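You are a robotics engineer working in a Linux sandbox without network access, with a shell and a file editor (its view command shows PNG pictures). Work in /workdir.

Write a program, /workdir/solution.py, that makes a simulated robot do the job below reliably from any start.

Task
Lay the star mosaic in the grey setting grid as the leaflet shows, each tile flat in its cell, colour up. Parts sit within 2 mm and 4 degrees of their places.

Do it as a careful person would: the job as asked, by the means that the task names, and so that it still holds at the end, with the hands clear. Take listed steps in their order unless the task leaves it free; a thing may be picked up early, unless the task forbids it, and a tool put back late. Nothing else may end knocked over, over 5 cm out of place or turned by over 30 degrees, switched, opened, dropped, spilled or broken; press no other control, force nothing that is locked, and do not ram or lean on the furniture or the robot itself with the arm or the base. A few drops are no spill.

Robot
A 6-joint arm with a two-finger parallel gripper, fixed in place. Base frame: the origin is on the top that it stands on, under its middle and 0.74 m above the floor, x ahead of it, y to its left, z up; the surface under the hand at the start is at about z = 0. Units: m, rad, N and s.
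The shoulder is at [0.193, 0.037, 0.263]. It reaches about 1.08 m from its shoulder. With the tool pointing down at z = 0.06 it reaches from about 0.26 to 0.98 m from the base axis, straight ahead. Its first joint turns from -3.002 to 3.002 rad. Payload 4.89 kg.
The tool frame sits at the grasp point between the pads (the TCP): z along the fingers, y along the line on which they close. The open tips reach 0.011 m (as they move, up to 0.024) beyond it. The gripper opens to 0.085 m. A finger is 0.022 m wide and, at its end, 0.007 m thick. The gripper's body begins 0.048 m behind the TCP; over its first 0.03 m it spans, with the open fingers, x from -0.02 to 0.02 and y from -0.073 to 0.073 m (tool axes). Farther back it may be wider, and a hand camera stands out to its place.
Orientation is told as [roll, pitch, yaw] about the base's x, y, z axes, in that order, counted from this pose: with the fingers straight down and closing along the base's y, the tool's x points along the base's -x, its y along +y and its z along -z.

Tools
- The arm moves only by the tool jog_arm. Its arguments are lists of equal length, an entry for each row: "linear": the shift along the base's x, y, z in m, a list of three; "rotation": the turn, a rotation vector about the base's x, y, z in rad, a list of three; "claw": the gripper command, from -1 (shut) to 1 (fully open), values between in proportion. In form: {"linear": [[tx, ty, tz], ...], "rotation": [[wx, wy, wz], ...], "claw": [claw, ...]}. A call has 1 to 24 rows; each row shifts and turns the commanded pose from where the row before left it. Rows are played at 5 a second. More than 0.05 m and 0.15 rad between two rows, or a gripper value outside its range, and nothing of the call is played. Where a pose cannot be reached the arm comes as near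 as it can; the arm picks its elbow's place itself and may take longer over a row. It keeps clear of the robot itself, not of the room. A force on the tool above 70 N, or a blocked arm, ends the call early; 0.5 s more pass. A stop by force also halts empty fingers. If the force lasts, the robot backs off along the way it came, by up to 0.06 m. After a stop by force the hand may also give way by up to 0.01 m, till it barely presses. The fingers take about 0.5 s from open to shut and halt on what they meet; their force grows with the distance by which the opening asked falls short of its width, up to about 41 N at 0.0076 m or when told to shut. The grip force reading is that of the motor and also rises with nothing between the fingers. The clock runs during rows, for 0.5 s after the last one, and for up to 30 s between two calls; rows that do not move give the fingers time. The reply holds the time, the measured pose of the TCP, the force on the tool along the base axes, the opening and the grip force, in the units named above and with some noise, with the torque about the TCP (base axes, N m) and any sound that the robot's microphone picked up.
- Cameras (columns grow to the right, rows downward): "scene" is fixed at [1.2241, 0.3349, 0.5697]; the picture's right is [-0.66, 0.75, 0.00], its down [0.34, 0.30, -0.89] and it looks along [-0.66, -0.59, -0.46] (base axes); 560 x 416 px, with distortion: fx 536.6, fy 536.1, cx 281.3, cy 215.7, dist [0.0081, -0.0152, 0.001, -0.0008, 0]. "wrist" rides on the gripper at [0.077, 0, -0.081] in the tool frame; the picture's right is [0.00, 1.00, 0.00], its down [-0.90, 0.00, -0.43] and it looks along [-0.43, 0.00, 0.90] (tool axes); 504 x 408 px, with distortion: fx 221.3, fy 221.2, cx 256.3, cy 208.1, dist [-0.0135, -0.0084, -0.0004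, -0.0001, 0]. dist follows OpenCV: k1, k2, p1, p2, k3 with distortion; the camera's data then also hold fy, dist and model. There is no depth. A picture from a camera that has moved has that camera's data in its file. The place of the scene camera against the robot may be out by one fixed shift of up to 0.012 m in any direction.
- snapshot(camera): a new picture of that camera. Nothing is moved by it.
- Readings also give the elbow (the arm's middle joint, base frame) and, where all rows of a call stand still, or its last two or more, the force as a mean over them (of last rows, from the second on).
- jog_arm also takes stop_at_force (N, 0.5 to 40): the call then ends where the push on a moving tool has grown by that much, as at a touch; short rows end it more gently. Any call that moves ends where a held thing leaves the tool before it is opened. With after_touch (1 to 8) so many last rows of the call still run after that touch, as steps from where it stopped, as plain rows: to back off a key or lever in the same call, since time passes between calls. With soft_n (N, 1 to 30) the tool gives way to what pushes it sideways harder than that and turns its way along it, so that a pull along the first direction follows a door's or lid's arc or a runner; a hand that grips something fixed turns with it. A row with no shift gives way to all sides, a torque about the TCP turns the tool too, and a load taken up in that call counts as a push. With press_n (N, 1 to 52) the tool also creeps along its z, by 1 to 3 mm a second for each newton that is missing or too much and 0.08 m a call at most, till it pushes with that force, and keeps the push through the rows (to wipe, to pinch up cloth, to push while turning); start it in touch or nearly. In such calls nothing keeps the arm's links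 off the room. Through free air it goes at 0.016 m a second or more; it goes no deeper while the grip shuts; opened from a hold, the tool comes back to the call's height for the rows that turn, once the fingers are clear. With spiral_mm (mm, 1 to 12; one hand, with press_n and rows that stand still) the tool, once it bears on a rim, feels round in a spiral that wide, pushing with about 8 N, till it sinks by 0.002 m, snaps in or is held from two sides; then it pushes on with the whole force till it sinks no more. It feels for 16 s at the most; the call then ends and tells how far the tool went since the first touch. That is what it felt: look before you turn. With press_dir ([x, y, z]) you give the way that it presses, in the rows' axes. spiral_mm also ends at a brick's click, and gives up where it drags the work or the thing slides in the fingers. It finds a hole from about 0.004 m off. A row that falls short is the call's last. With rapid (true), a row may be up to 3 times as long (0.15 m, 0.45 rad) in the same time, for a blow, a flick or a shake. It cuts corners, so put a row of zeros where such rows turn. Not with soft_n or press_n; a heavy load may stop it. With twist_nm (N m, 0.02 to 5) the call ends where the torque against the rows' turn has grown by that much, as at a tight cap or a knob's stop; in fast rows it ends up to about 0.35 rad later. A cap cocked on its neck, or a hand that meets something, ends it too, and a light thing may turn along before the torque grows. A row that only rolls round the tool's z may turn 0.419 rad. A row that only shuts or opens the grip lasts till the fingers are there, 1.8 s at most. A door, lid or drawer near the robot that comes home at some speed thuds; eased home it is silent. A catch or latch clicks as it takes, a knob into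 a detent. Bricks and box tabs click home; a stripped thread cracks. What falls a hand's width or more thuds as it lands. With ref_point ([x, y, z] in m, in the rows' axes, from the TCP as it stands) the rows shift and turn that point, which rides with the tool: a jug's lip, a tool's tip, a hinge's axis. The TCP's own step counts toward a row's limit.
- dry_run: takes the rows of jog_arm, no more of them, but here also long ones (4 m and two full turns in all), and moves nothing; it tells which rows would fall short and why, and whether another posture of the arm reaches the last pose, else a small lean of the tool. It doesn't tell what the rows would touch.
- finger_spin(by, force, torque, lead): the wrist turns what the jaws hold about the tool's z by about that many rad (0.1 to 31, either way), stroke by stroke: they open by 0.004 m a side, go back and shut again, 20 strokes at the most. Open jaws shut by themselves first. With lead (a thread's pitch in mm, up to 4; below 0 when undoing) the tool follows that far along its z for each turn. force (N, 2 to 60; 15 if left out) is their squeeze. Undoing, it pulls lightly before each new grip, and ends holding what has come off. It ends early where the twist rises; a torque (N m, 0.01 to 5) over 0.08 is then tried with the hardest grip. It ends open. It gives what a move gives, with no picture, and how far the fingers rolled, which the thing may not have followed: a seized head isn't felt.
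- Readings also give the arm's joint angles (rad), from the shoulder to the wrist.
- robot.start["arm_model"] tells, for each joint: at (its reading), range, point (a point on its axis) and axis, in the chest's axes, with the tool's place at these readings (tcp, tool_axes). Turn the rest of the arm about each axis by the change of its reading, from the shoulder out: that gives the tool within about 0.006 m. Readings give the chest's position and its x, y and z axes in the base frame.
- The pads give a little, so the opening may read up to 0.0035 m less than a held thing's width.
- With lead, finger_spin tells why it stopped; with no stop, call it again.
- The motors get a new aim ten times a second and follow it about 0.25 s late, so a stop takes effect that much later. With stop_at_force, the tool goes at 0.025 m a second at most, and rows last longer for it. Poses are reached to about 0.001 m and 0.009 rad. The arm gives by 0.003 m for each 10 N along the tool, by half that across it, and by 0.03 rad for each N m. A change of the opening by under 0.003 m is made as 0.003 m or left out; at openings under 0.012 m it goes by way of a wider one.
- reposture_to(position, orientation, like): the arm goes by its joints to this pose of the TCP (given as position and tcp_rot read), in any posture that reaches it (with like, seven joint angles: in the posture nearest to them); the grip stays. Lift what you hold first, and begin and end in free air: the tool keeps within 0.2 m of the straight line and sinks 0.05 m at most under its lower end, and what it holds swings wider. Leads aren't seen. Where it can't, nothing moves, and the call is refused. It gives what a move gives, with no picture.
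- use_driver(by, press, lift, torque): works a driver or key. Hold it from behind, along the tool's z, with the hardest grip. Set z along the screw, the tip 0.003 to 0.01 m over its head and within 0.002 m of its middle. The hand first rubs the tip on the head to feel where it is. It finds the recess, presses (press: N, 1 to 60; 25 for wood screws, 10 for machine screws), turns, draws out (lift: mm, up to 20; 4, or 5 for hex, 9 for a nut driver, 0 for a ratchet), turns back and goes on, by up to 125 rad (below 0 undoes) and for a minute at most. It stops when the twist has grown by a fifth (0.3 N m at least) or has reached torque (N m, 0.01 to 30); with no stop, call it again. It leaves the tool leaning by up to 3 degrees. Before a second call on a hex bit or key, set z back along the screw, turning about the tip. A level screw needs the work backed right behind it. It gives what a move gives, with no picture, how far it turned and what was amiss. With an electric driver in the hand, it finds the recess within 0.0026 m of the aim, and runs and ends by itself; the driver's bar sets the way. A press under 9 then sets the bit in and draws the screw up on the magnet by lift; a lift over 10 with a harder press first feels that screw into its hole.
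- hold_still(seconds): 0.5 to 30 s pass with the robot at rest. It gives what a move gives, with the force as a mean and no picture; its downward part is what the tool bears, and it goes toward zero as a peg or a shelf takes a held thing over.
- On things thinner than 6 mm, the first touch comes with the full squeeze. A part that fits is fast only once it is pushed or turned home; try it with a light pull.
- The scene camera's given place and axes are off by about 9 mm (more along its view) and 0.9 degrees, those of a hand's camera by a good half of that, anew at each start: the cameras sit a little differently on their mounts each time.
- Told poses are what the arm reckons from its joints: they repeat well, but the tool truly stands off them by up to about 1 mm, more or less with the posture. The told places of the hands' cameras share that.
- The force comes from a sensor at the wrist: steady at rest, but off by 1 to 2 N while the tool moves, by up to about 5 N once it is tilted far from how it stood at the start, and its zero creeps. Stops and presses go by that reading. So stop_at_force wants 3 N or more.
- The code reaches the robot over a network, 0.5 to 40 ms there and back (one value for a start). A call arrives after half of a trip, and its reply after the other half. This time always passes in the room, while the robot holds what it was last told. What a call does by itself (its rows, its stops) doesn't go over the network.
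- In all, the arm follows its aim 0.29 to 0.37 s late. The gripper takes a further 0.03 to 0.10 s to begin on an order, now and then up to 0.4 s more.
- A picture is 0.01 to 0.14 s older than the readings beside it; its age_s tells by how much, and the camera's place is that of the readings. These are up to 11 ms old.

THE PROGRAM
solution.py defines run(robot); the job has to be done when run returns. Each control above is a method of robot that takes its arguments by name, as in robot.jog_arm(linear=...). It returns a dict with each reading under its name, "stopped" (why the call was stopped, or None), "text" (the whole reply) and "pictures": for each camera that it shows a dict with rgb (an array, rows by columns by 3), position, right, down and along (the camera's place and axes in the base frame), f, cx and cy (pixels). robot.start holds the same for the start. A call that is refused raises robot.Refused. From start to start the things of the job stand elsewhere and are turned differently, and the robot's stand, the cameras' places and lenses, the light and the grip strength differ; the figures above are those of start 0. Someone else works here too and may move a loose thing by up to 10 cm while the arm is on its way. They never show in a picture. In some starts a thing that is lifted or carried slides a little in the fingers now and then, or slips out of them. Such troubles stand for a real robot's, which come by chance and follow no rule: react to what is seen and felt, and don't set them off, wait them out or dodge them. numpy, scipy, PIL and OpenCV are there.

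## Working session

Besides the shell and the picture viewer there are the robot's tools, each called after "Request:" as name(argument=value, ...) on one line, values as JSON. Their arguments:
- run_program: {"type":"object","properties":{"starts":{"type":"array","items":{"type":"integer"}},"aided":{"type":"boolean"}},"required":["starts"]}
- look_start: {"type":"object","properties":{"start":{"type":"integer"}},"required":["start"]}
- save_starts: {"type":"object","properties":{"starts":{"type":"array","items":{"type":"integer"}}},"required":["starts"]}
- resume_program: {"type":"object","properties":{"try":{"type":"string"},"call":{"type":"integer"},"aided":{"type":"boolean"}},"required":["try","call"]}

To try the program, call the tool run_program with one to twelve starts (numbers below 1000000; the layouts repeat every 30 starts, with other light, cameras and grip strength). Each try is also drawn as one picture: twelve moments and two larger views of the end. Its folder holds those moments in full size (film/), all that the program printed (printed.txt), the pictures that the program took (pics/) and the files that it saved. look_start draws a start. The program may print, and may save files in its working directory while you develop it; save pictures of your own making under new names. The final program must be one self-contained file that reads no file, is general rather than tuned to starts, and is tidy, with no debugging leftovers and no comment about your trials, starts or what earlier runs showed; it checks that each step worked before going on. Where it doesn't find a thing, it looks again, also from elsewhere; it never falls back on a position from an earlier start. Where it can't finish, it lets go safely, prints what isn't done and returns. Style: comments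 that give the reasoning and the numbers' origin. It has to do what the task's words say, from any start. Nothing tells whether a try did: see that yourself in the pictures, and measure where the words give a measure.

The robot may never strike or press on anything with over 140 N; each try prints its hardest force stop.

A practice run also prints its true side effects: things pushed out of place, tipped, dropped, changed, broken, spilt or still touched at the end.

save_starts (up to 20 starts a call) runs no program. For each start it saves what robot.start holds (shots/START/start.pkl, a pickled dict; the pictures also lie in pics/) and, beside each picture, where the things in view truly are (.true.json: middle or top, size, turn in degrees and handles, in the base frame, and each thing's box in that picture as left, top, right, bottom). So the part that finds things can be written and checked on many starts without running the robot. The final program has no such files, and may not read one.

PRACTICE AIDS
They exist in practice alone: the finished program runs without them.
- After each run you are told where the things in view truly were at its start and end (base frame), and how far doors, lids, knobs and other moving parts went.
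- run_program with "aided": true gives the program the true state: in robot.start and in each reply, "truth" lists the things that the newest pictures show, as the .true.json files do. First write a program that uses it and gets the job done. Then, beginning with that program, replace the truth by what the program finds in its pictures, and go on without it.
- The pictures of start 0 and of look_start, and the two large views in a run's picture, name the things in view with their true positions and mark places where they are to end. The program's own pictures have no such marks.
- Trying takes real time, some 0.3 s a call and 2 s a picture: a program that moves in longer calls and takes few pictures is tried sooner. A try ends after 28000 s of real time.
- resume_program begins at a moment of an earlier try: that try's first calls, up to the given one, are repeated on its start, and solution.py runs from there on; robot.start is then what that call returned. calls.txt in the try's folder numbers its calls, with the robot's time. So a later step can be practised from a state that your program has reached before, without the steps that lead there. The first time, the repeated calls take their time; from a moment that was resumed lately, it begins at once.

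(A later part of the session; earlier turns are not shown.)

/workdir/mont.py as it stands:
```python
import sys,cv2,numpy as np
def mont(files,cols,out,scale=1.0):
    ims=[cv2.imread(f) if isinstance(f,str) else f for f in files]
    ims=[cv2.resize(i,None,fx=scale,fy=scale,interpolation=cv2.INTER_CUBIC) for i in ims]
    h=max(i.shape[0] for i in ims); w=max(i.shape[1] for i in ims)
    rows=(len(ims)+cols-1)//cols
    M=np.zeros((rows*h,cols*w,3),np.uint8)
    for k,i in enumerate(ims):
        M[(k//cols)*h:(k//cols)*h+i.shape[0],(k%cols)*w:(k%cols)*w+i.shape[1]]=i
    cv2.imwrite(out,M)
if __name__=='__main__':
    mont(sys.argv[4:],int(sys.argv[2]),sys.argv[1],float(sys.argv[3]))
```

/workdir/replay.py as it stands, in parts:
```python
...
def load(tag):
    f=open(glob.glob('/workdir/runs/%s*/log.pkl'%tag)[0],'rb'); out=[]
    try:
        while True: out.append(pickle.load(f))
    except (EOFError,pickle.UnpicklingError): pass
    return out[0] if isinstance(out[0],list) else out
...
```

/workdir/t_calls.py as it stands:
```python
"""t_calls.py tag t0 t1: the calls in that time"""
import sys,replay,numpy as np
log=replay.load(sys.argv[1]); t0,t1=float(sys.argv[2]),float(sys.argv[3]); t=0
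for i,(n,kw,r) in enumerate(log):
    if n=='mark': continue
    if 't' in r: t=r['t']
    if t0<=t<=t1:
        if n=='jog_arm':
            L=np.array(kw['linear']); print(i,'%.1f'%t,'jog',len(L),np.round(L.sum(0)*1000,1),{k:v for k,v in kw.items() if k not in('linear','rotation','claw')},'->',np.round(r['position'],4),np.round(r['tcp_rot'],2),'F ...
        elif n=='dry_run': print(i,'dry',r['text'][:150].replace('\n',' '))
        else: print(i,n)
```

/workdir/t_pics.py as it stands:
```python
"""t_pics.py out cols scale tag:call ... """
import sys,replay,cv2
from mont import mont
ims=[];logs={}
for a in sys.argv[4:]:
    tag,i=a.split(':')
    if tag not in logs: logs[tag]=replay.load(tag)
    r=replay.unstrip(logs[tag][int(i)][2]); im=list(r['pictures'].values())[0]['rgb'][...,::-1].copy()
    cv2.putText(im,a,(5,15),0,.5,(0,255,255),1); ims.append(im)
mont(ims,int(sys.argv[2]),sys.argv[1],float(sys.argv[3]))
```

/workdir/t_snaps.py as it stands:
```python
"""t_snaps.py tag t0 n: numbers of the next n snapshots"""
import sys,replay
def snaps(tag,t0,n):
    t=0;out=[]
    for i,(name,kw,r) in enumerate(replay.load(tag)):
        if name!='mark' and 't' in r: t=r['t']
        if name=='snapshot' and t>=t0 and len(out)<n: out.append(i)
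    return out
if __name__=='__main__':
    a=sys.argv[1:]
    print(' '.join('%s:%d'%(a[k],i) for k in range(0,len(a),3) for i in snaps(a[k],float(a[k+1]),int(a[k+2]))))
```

```bash
cd /workdir; export OMP_NUM_THREADS=1; grep board runs/029_start230/dbg.txt; timeout 200 python t_pics.py v/a.png 3 1.0 $(python t_snaps.py 029_start230 898 1 029_start230 916 1 029_start230 1035 1 029_start230 1100 1 029_start230 1180 1 029_start230 1392 1); timeout 100 python t_calls.py 029_start230 1178 1199 | grep -v dry
```

```text
board 0.81 [ 0.109 -0.379]
board 0.81 [ 0.69  -0.378]
747 1178.3 jog 6 [-0.2  0.1 48.5] {} -> [ 0.2594 -0.4208  0.0856] [ 0.   -0.   -1.51] F [-0.4, -0.1, -1.1] w 0.0351 None
749 1179.4 jog 2 [0.3 0.  9.3] {} -> [ 0.2595 -0.4208  0.0948] [-0.01  0.   -1.51] F [-0.3, 0.5, -1.5] w 0.0293 None
750 snapshot
752 1183.4 jog 15 [27.3  1.  37.6] {} -> [ 0.2873 -0.4195  0.1325] [-0.    0.    0.06] F [-0.7, -0.2, -1.1] w 0.0848 None
753 snapshot
755 1187.4 jog 15 [-27.4  -1.2 -37.3] {} -> [ 0.259  -0.4211  0.0955] [-0.    0.   -1.52] F [-0.3, 0.0, -0.7] w 0.0293 None
756 1191.1 jog 10 [  0.1   0.  -59.1] {'stop_at_force': 4} -> [ 0.2598 -0.4208  0.0397] [ 0.    0.   -1.52] F [-0.4, -0.3, 0.8] w 0.0084 stopped in row 9: the force on the tool changed by as much as was asked; the commanded pose now lies
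757 1192.2 jog 2 [-0.2 -0.1  4. ] {} -> [ 0.2598 -0.4211  0.0437] [ 0.    0.   -1.51] F [-0.1, 0.0, -1.0] w 0.0293 None
758 1194.2 jog 10 [ -0.1   0.1 -14. ] {'stop_at_force': 4} -> [ 0.2598 -0.4212  0.0372] [ 0.    0.   -1.51] F [-0.1, 0.0, 0.8] w 0.0293 stopped in row 7: the force on the tool changed by as much as was asked; the commanded pose now lies
759 1195.4 jog 2 [0. 0. 0.] {} -> [ 0.2595 -0.4212  0.0369] [-0.    0.   -1.51] F [-1.8, 0.3, -0.9] w 0.0351 None
760 1197.3 jog 6 [ 0.   0.  48.1] {} -> [ 0.2594 -0.4209  0.085 ] [ 0.    0.   -1.51] F [-0.6, -0.4, -0.8] w 0.0351 None
762 1198.5 jog 2 [ 0.   0.2 10.3] {} -> [ 0.2594 -0.4208  0.0954] [ 0.    0.   -1.51] F [-0.6, 0.2, -1.0] w 0.0293 None
763 snapshot
```

View /workdir/v/a.png

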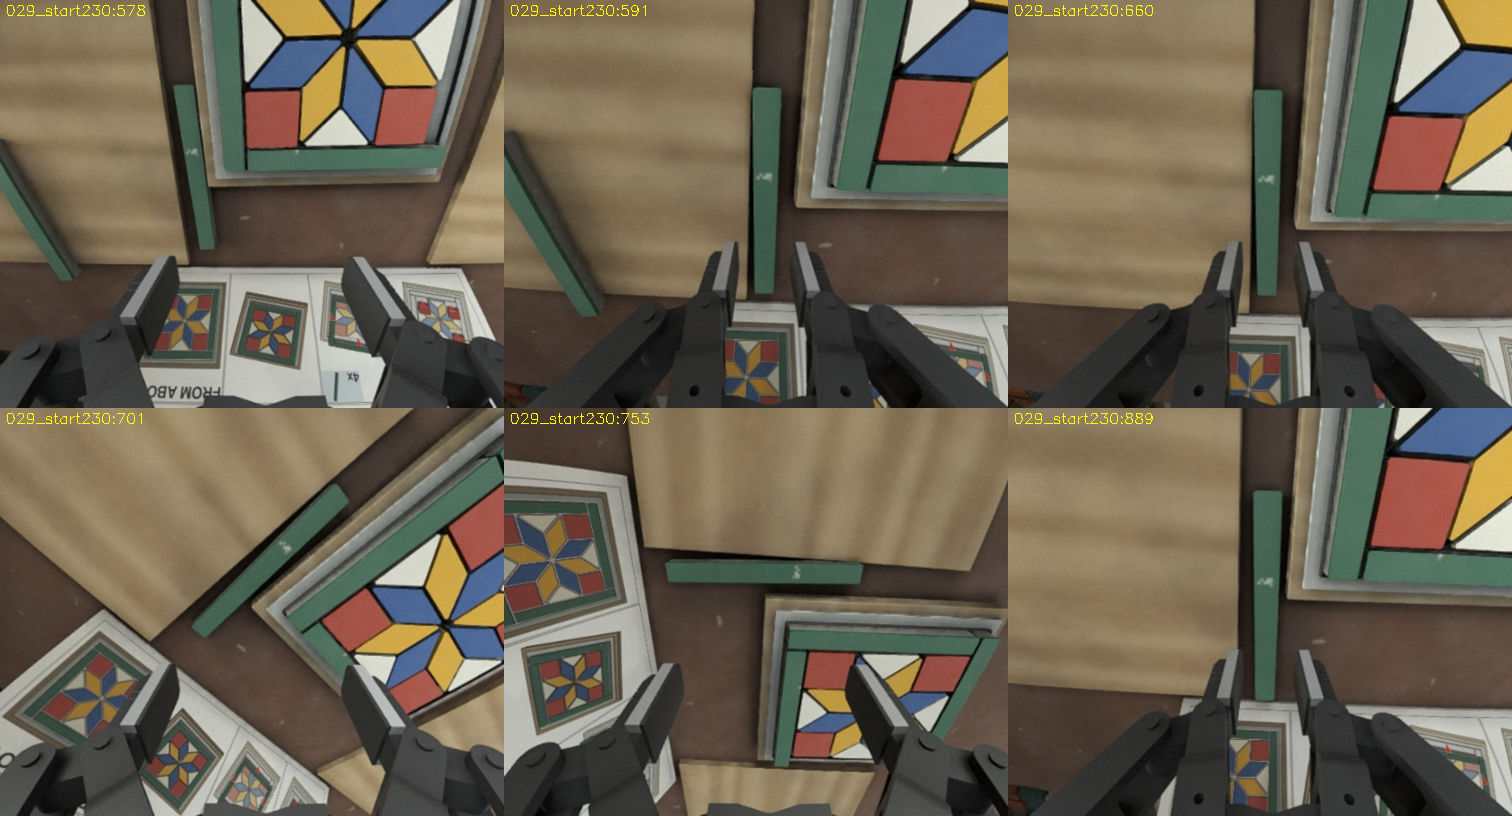

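```bash
cd /workdir; grep board runs/029_start237/dbg.txt; grep -v '^   note\|inspect' runs/029_start237/dbg.txt | awk '/^red square/{f=1} f' | grep -v '^   \(body\|follow\|score\)\|held\|cell\|stop \|felt' | cut -c1-120 | head -120
```

```text
board 0.77 [ 0.108 -0.381]
board 0.82 [ 0.689 -0.382]
red square at [ 0.011 -0.276  0.027] t=538 f0 0.86
   try 0.99 0.97 1 tilt 0 low 9.4
  drag [ -73. -229.    0.] tilt 34 touch -0.1 level 24.4 [ 2.8 -0.3  3.9]
  dragged False [ -73. -229.   -0.] [ 2.3 -0.2 -0.1]
red square at [-0.063 -0.504  0.025] t=584 f1 1.00
   try 0.82 0.98 1 tilt 17 low 1.1
  grip  1 cost 2.01 0.0429 27.5 [ 0.3  0.5 -0.5] tilt 35
  park [ 0.402 -0.135  0.021] True -1.2 tilt 38 face 15 
red square at [ 0.401 -0.135  0.02 ] t=632 f0 1.00
   try 1.00 0.98 1 tilt 0 low -0.1
  grip up 1 cost 0.00 0.0432 27.6 [-0.3  0.1 -0.3] tilt 0
  SEAT -0.1 
red square at [ 0.084 -0.319  0.026] t=659 f0 0.85
   try 1.00 0.97 1 tilt 0 low 8.5
  grip  1 cost 1.20 0.0432 26.7 [ 0.3  0.3 -2.6] tilt 7
  park [ 0.403 -0.135  0.016] True 0.1 tilt 8 face 0 
red square at [ 0.403 -0.136  0.016] t=694 f0 1.00
   try 1.00 0.99 1 tilt 0 low -0.3
  grip up 1 cost 0.00 0.0429 23.1 [-0.1  0.7  0.2] tilt 0
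  SEAT 0.5 
red square at [ 0.21  -0.275  0.025] t=720 f0 0.83
   try 1.00 0.98 1 tilt 0 low 8.2
  grip up 1 cost 0.00 0.0432 24.0 [-0.2 -0.1  0.1] tilt 0
  SEAT -0.2 
red square at [ 0.202 -0.205  0.025] t=746 f0 0.82
   try 1.00 0.95 1 tilt 6 low -2.7
  grip  1 cost 1.99 0.0429 27.4 [ 0.5 -0.3 -4.1] tilt 22
  park [ 0.403 -0.135  0.016] True -0.3 tilt 22 face 0 
red square at [ 0.403 -0.135  0.016] t=778 f0 1.00
   try 1.00 0.99 1 tilt 0 low -0.0
  grip up 1 cost 0.00 0.0432 23.7 [ 0.   0.1 -0.7] tilt 0
  SEAT 0.0 
green bar at [ 0.057 -0.44   0.025] t=802 f0 0.85
   try 1.00 0.98 1 tilt 0 low 8.6
  grip  1 cost 1.75 0.018 22.4 [-0.3  0.1 -0.9] tilt 9
  park [ 0.403 -0.161  0.016] True -1.3 tilt 0 face 0 
green bar at [ 0.403 -0.161  0.015] t=836 f0 1.00
   try 1.00 0.94 1 tilt 0 low -0.1
  grip up 1 cost 0.00 0.018 26.3 [-0.2 -0.1  0.1] tilt 0
  SEAT -0.1 
green bar at [ 0.14  -0.426  0.021] t=860 f0 0.82
   try 1.00 0.97 1 tilt 0 low 9.0
  grip up 1 cost 0.00 0.018 22.1 [0.3 0.2 0.3] tilt 0
  SEAT 0.2 
green bar at [ 0.201 -0.426  0.021] t=889 f0 0.82
   try 0.98 0.94 1 tilt 0 low 8.7
  grip up 1 cost 0.00 0.018 20.7 [-0.6 -0.   0.1] tilt 0
  SEAT 0.1 
green bar at [ 0.023 -0.741  0.022] t=915 f0 0.20
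  GONE
green bar at [-0.059 -0.414  0.009] t=955 f0 0.56
  drag [  23. -107.    0.] tilt 34 touch -1.4 level 17.0 [3.  0.1 3.1]
  dragged False [  24. -107.    1.] [2.2 0.9 3.1]
green bar at [-0.041 -0.519  0.01 ] t=1200 f1 1.00
  drag [-13. -15.   0.] tilt 34 touch 0.1 level 17.7 [ 2.7 -1.   3.1]
  dragged False [-12. -15.   1.] [4.3 0.  3.3]
green bar at [-0.056 -0.533  0.009] t=1495 f2 1.00
  drag [  2. -20.   0.] tilt 34 touch -0.3 level 17.4 [ 2.6 -1.5  3.1]
  dragged False [  2. -20.   0.] [2.  0.1 3.1]
green bar at [-0.053 -0.55   0.009] t=1736 f3 1.00
  grip  1 cost 4.61 0.0159 23.4 [-0.   0.3  0.3] tilt 45
green bar at [ 0.398 -0.134  0.02 ] t=1790 f0 1.00
  grip  1 cost 2.75 0.0159 23.2 [-0.4  0.1 -0.2] tilt 0
  park [ 0.428 -0.165  0.018] True -0.8 tilt 50 face 40 R
green bar at [ 0.428 -0.152  0.015] t=1828 f0 1.00
   try 1.00 0.95 1 tilt 0 low 0.1
  grip up 1 cost 0.00 0.018 24.8 [-0.4  0.3  0.5] tilt 0
green bar at [ 0.428 -0.151  0.02 ] t=1845 f0 1.00
  grip  1 cost 2.75 0.0159 23.1 [-0.3  0.2  0.2] tilt 0
  park [ 0.428 -0.055  0.018] True -0.5 tilt 50 face 40 R
green bar at [ 0.427 -0.067  0.015] t=1880 f0 1.00
   try 1.00 0.95 1 tilt 0 low -1.0
  grip up 1 cost 0.00 0.018 20.6 [-0.7 -0.3  0.6] tilt 0
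  SEAT 0.0 
```

```bash
cd /workdir; export OMP_NUM_THREADS=1; timeout 100 python t_calls.py 029_start237 1200 1496 | cut -c1-210 | awk '{ if ($2=="dry") {d++; last=$0} else { if (d) print d " dry; last: " last; d=0; print } }' | head -50; grep -v '^   note\|inspect' runs/029_start237/dbg.txt | awk '/t=955/{f=1} f' | head -30
```

```text
799 1203.0 jog 14 [158.2  35.1 105.2] {} -> [ 0.1347 -0.4338  0.1996] [ 0.   -0.    0.17] F [-0.3, -0.4, -0.8] w 0.0075 None
800 reposture_to
1 dry; last: 801 dry every row is in reach
802 1209.7 jog 4 [-13.8  79.1   0.1] {} -> [ 0.1205 -0.3545  0.1998] [ 0.    0.   -2.98] F [0.7, -1.1, 0.1] w 0.0075 None
803 reposture_to
1 dry; last: 804 dry every row is in reach
805 1216.2 jog 2 [ 0.2 -0.1 -0.2] {} -> [ 0.1209 -0.355   0.2001] [-0.    0.    0.17] F [1.1, -0.1, -0.5] w 0.0075 None
806 reposture_to
1 dry; last: 807 dry every row is in reach
808 1217.7 jog 4 [ 13.7 -78.7   0. ] {} -> [ 0.1356 -0.4337  0.1998] [0.   0.   0.17] F [0.0, 0.0, -0.7] w 0.0075 None
809 reposture_to
1 dry; last: 810 dry every row is in reach
811 1227.9 jog 24 [-93.7 -73.  -71.7] {} -> [ 0.041  -0.5065  0.1285] [-0.07  0.24 -0.46] F [1.8, -0.1, 0.4] w 0.0853 None
812 1229.8 jog 7 [-23.6 -13.9 -18. ] {} -> [ 0.0174 -0.5208  0.1099] [0.11 0.28 0.19] F [2.1, -0.3, 0.3] w 0.0853 None
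813 snapshot
1 dry; last: 814 dry every row is in reach
815 1236.5 jog 24 [-19.   12.9   5.8] {} -> [-0.0019 -0.5076  0.1167] [-0.22 -0.2  -2.49] F [1.4, -0.7, -0.4] w 0.0853 None
816 1240.9 jog 19 [-13.5  10.2   4.3] {} -> [-0.0149 -0.4976  0.1208] [ 0.28 -0.11  1.75] F [2.1, -0.5, -0.1] w 0.0853 None
817 snapshot
1 dry; last: 818 dry every row is in reach
819 1247.5 jog 20 [149.8  63.9  79.6] {} -> [ 0.1349 -0.4337  0.2   ] [-0.   -0.   -2.98] F [0.3, -0.2, -0.5] w 0.0853 None
820 reposture_to
1 dry; last: 821 dry every row is in reach
822 1257.1 jog 4 [-13.3  78.8   0.5] {} -> [ 0.1212 -0.355   0.2004] [-0.    0.    0.17] F [0.4, -1.4, 0.3] w 0.0853 None
823 reposture_to
1 dry; last: 824 dry every row is in reach
825 1263.7 jog 2 [ 0.2 -0.1  0.1] {} -> [ 0.121  -0.3547  0.1999] [ 0.    0.   -2.97] F [0.1, -0.4, 0.1] w 0.0853 None
826 reposture_to
1 dry; last: 827 dry every row is in reach
828 1265.1 jog 4 [ 13.6 -78.9   0.1] {} -> [ 0.1352 -0.434   0.2001] [-0.    0.   -2.97] F [0.0, 0.4, 0.0] w 0.0853 None
829 reposture_to
1 dry; last: 830 dry every row is in reach
831 1271.2 jog 4 [-13.7  78.7  -0.2] {} -> [ 0.1216 -0.3551  0.2002] [-0.    0.    0.18] F [0.8, -1.2, -0.3] w 0.0853 None
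832 reposture_to
1 dry; last: 833 dry every row is in reach
834 1278.2 jog 2 [ 0.2 -0.3 -0.1] {} -> [ 0.1215 -0.3555  0.2002] [-0.    0.   -2.97] F [0.6, -0.1, -0.2] w 0.0853 None
835 reposture_to
1 dry; last: 836 dry every row is in reach
837 1279.7 jog 4 [ 13.4 -78.5  -0.1] {} -> [ 0.1348 -0.4339  0.1998] [ 0.    0.   -2.97] F [0.4, 0.0, -0.1] w 0.0853 None
838 reposture_to
1 dry; last: 839 dry every row is in reach
840 1285.6 jog 4 [-13.5  78.6  -0.2] {} -> [ 0.1214 -0.3549  0.1993] [0.   0.   0.17] F [0.5, -0.7, -0.5] w 0.0853 None
841 reposture_to
1 dry; last: 842 dry every row is in reach
843 1287.0 jog 4 [ 13.4 -78.8   0.3] {} -> [ 0.1345 -0.4338  0.2   ] [0.   0.   0.17] F [0.1, -0.2, -0.3] w 0.0853 None
844 reposture_to
1 dry; last: 845 dry every row is in reach
846 1293.4 jog 4 [-12.9  78.5   0.2] {} -> [ 0.1221 -0.3554  0.1997] [ 0.    0.   -2.97] F [0.4, -1.1, -0.2] w 0.0853 None
847 reposture_to
1 dry; last: 848 dry every row is in reach
green bar at [-0.059 -0.414  0.009] t=955 f0 0.56
   body 0.96 n1 tilt 90 low 1 | settled 0.00 n0 0.09
   follow 0.00 0 tilt 88
   body 0.59 n2 tilt 90 low 1 | settled 0.00 n0 0.31
  drag [  23. -107.    0.] tilt 34 touch -1.4 level 17.0 [3.  0.1 3.1]
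  dragged False [  24. -107.    1.] [2.2 0.9 3.1]
green bar at [-0.041 -0.519  0.01 ] t=1200 f1 1.00
   body 0.95 n1 tilt 90 low 0 | settled 0.00 n0 0.09
   follow 0.00 0 tilt 88
   body 0.82 n2 tilt 90 low 0 | settled 0.00 n0 0.06
  drag [-13. -15.   0.] tilt 34 touch 0.1 level 17.7 [ 2.7 -1.   3.1]
  dragged False [-12. -15.   1.] [4.3 0.  3.3]
green bar at [-0.056 -0.533  0.009] t=1495 f2 1.00
   body 0.95 n1 tilt 90 low 0 | settled 0.00 n0 0.11
   follow 0.00 0 tilt 89
   body 0.83 n2 tilt 90 low 0 | settled 0.00 n0 0.11
  drag [  2. -20.   0.] tilt 34 touch -0.3 level 17.4 [ 2.6 -1.5  3.1]
  dragged False [  2. -20.   0.] [2.  0.1 3.1]
green bar at [-0.053 -0.55   0.009] t=1736 f3 1.00
   body 0.95 n1 tilt 90 low 0 | settled 0.00 n0 0.12
   follow 0.00 0 tilt 89
   body 0.85 n2 tilt 90 low 0 | settled 0.00 n0 0.03
  grip  1 cost 4.61 0.0159 23.4 [-0.   0.3  0.3] tilt 45
TROUBLE the arm did not get through: stopped in row 10: the held thing left the tool; the commanded pose is now the measured one
green bar at [ 0.398 -0.134  0.02 ] t=1790 f0 1.00
   body 0.95 n1 tilt 90 low -0 | settled 0.00 n0 0.08
   follow 0.93 1 tilt 88
   score 0.69
   body 0.95 n2 tilt 90 low 0 | settled 0.93 n1 0.75
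  grip  1 cost 2.75 0.0159 23.2 [-0.4  0.1 -0.2] tilt 0
```

```bash
cd /workdir; export OMP_NUM_THREADS=1; cat > /tmp/s.py <<'EOF'
import replay,sys,collections,numpy as np,re
for tag in sys.argv[1:]:
    c=collections.Counter(); big=[]
    for i,(n,kw,r) in enumerate(replay.load(tag)):
        if n=='mark': continue
        if r.get('stopped'): c[re.sub(r'\d+','N',r['stopped'])[:150]]+=1
        if 'refused' in r: c['REF '+n+re.sub(r'[\d.]+','N',r['refused'])[:150]]+=1
        if 'wrist_force' in r and np.linalg.norm(r['wrist_force'])>12: big.append((i,r['t'],r['wrist_force']))
        if r.get('stopped') and 'as much as was asked' not in r['stopped'] and 'held thing' not in r['stopped']: print(i,r['t'],r['text'][:600])
    print(tag,c,big)
EOF
timeout 300 python /tmp/s.py 023_start156 029_start237 029_start230; cat runs/023_start156/printed.txt
```

```text
109 161.3 t: 161.3
position: [0.4604, -0.2562, 0.0481]
tcp_rot: [0.0, 0.005, -0.073]
wrist_force: [-0.5, 0.1, 1.1]
wrist_torque: [-0.02, -0.05, 0.0]
gripper_width: 0.0073
grip_force: 0.0
joint angles: [-0.853, 0.457, 0.0, 2.238, 2.691, 1.574, -0.78]
elbow: [0.189, -0.137, 0.644]
joints allow a turn about the tool's z of: [3.84, -2.269]
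chest position: [0.0002, -0.0001, 0.2631]
chest axes: [[1.0, 0.0, 0.0], [0.0, 1.0, 0.0], [0.0, 0.0, 1.0]]
stops so far: 1, the hardest at 70 N
stopped in row 9: the force on the tool passed its limit at 70 N (the readings are from after the stop); the commanded pose is no
023_start156 Counter({"stopped in row N: the force on the tool changed by as much as was asked; the commanded pose now lies on the row's line, as far along as the tool got": 18, 'stopped in row N: the force on the tool passed its limit at N N (the readings are from after the stop); the commanded pose is now the measured one': 1}) []
029_start237 Counter({"stopped in row N: the force on the tool changed by as much as was asked; the commanded pose now lies on the row's line, as far along as the tool got": 83, 'REF reposture_toit found no way there; nothing moved': 48, 'stopped in row N: the held thing left the tool; the commanded pose is now the measured one': 5}) []
029_start230 Counter({"stopped in row N: the force on the tool changed by as much as was asked; the commanded pose now lies on the row's line, as far along as the tool got": 99, 'stopped in row N: the held thing left the tool; the commanded pose is now the measured one': 4}) []
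The mosaic is laid.
```

```bash
cd /workdir; export OMP_NUM_THREADS=1; timeout 100 python t_calls.py 023_start156 140 175 | grep -v dry | cut -c1-200; grep -n -A12 't=1[2-5][0-9] ' runs/023_start156/dbg.txt | head -50; grep -h "70 N\|hardest" runs/0[12]*_start*/calls.txt 2>/dev/null | head; cat exp8.py | head -40
```

```text
95 143.0 jog 12 [-41.7  -6.5   0.6] {} -> [ 0.4989 -0.3646  0.1575] [ 0.29  0.09 -0.9 ] F [-0.1, 0.1, -0.9] w 0.0853 None
96 snapshot
98 146.3 jog 13 [55.5 83.3 -1.4] {} -> [ 0.555  -0.2817  0.1568] [-0.25  0.16 -0.06] F [-0.4, -0.6, 1.0] w 0.0853 None
99 snapshot
101 149.2 jog 11 [-30.3 -18.4   9.5] {} -> [ 0.5239 -0.3001  0.1662] [ 0.   -0.    0.82] F [-0.1, -0.2, 0.3] w 0.0853 None
102 snapshot
104 151.9 jog 10 [-49.9  29.  -10.4] {} -> [ 0.4743 -0.2708  0.1557] [-0.22  0.2   1.66] F [0.7, -0.8, -1.6] w 0.0853 None
105 snapshot
107 157.9 jog 18 [-14.4  14.9 -62. ] {} -> [ 0.4603 -0.2561  0.0934] [ 0.    0.   -0.08] F [0.0, -0.3, 0.7] w 0.0073 None
108 snapshot
109 161.3 jog 9 [  0.6   0.4 -49.7] {'stop_at_force': 4} -> [ 0.4604 -0.2562  0.0481] [ 0.    0.   -0.07] F [-0.5, 0.1, 1.1] w 0.0073 stopped in row 9: the force on the tool passed its limit at 70 N (
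110 162.7 jog 4 [-0.4  0.3 45.5] {} -> [ 0.4602 -0.2558  0.0937] [ 0.    0.   -0.07] F [-0.9, -0.2, -0.3] w 0.0073 None
111 snapshot
113 165.9 jog 12 [-237.7 -162.2  250.9] {} -> [ 0.222  -0.418   0.3448] [ 0.26  0.15 -0.06] F [-1.1, -0.1, 1.3] w 0.0853 None
114 snapshot
116 171.7 jog 18 [555.  115.2  10.8] {} -> [ 0.7771 -0.3042  0.3555] [ 0.    0.   -0.06] F [-0.4, 0.0, 0.4] w 0.0853 None
117 snapshot


# ---- practice only: let go of tiles on the way, to test the recovery
_move = Arm.move
def _dropping(self, poses, opening=None, step=0.045):
    if not hasattr(self, "rng"):
        self.rng = np.random.default_rng(int(self.robot.start["pictures"]["wrist"]["rgb"].sum()))
    if len(self.load) and step == 0.045 and len(poses) > 3 and self.rng.random() < self.drop_rate:
        rows = self.rows([self.aim] + poses, step)
        k = int(self.rng.integers(0, len(rows) - 2))
        if k and self.play(rows[:k], opening):
            raise Trouble(f"the arm did not get through: {self.reading['stopped']}")
        args = self.arguments(rows[k:k + 3])
        args["claw"] = args["claw"][:1] + [min(1.0, args["claw"][0] + 0.4)] * (len(args["claw"]) - 1)
        self.note(self.robot.jog_arm(**args))
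        self.aim, self.landings = self.pose, 1
        self.grip(self.asked)
        raise Trouble("TEST DROP at %s" % np.round(self.pose.p, 3))
    _move(self, poses, opening, step)
Arm.move = _dropping


# ---- practice only: roll tiles over the wrong way and let the job right them
def _lay_all(self):
    scene = self.scene
    for kind in (KINDS[0], KINDS[4], KINDS[2], KINDS[3], KINDS[1]):
        scene.fallen.add(kind)
        tile, troubled, lie = None, False, True
        for n in range(6):
            try:
                if troubled:
                    self.recover(); troubled = False
                if tile is None or tile not in scene.tiles:
                    tile, view = self.find(kind)
                else:
                    view = self.study(tile)
                    if view is None:
                        dbg("  GONE"); break
                up = tile.pose.R[2, 2]
                dbg("STATE", kind.name, "tilt %.0f" % np.degrees(angle_of(up)), np.round(tile.pose.p, 3), "t=%.0f" % self.arm.reading["t"])
```

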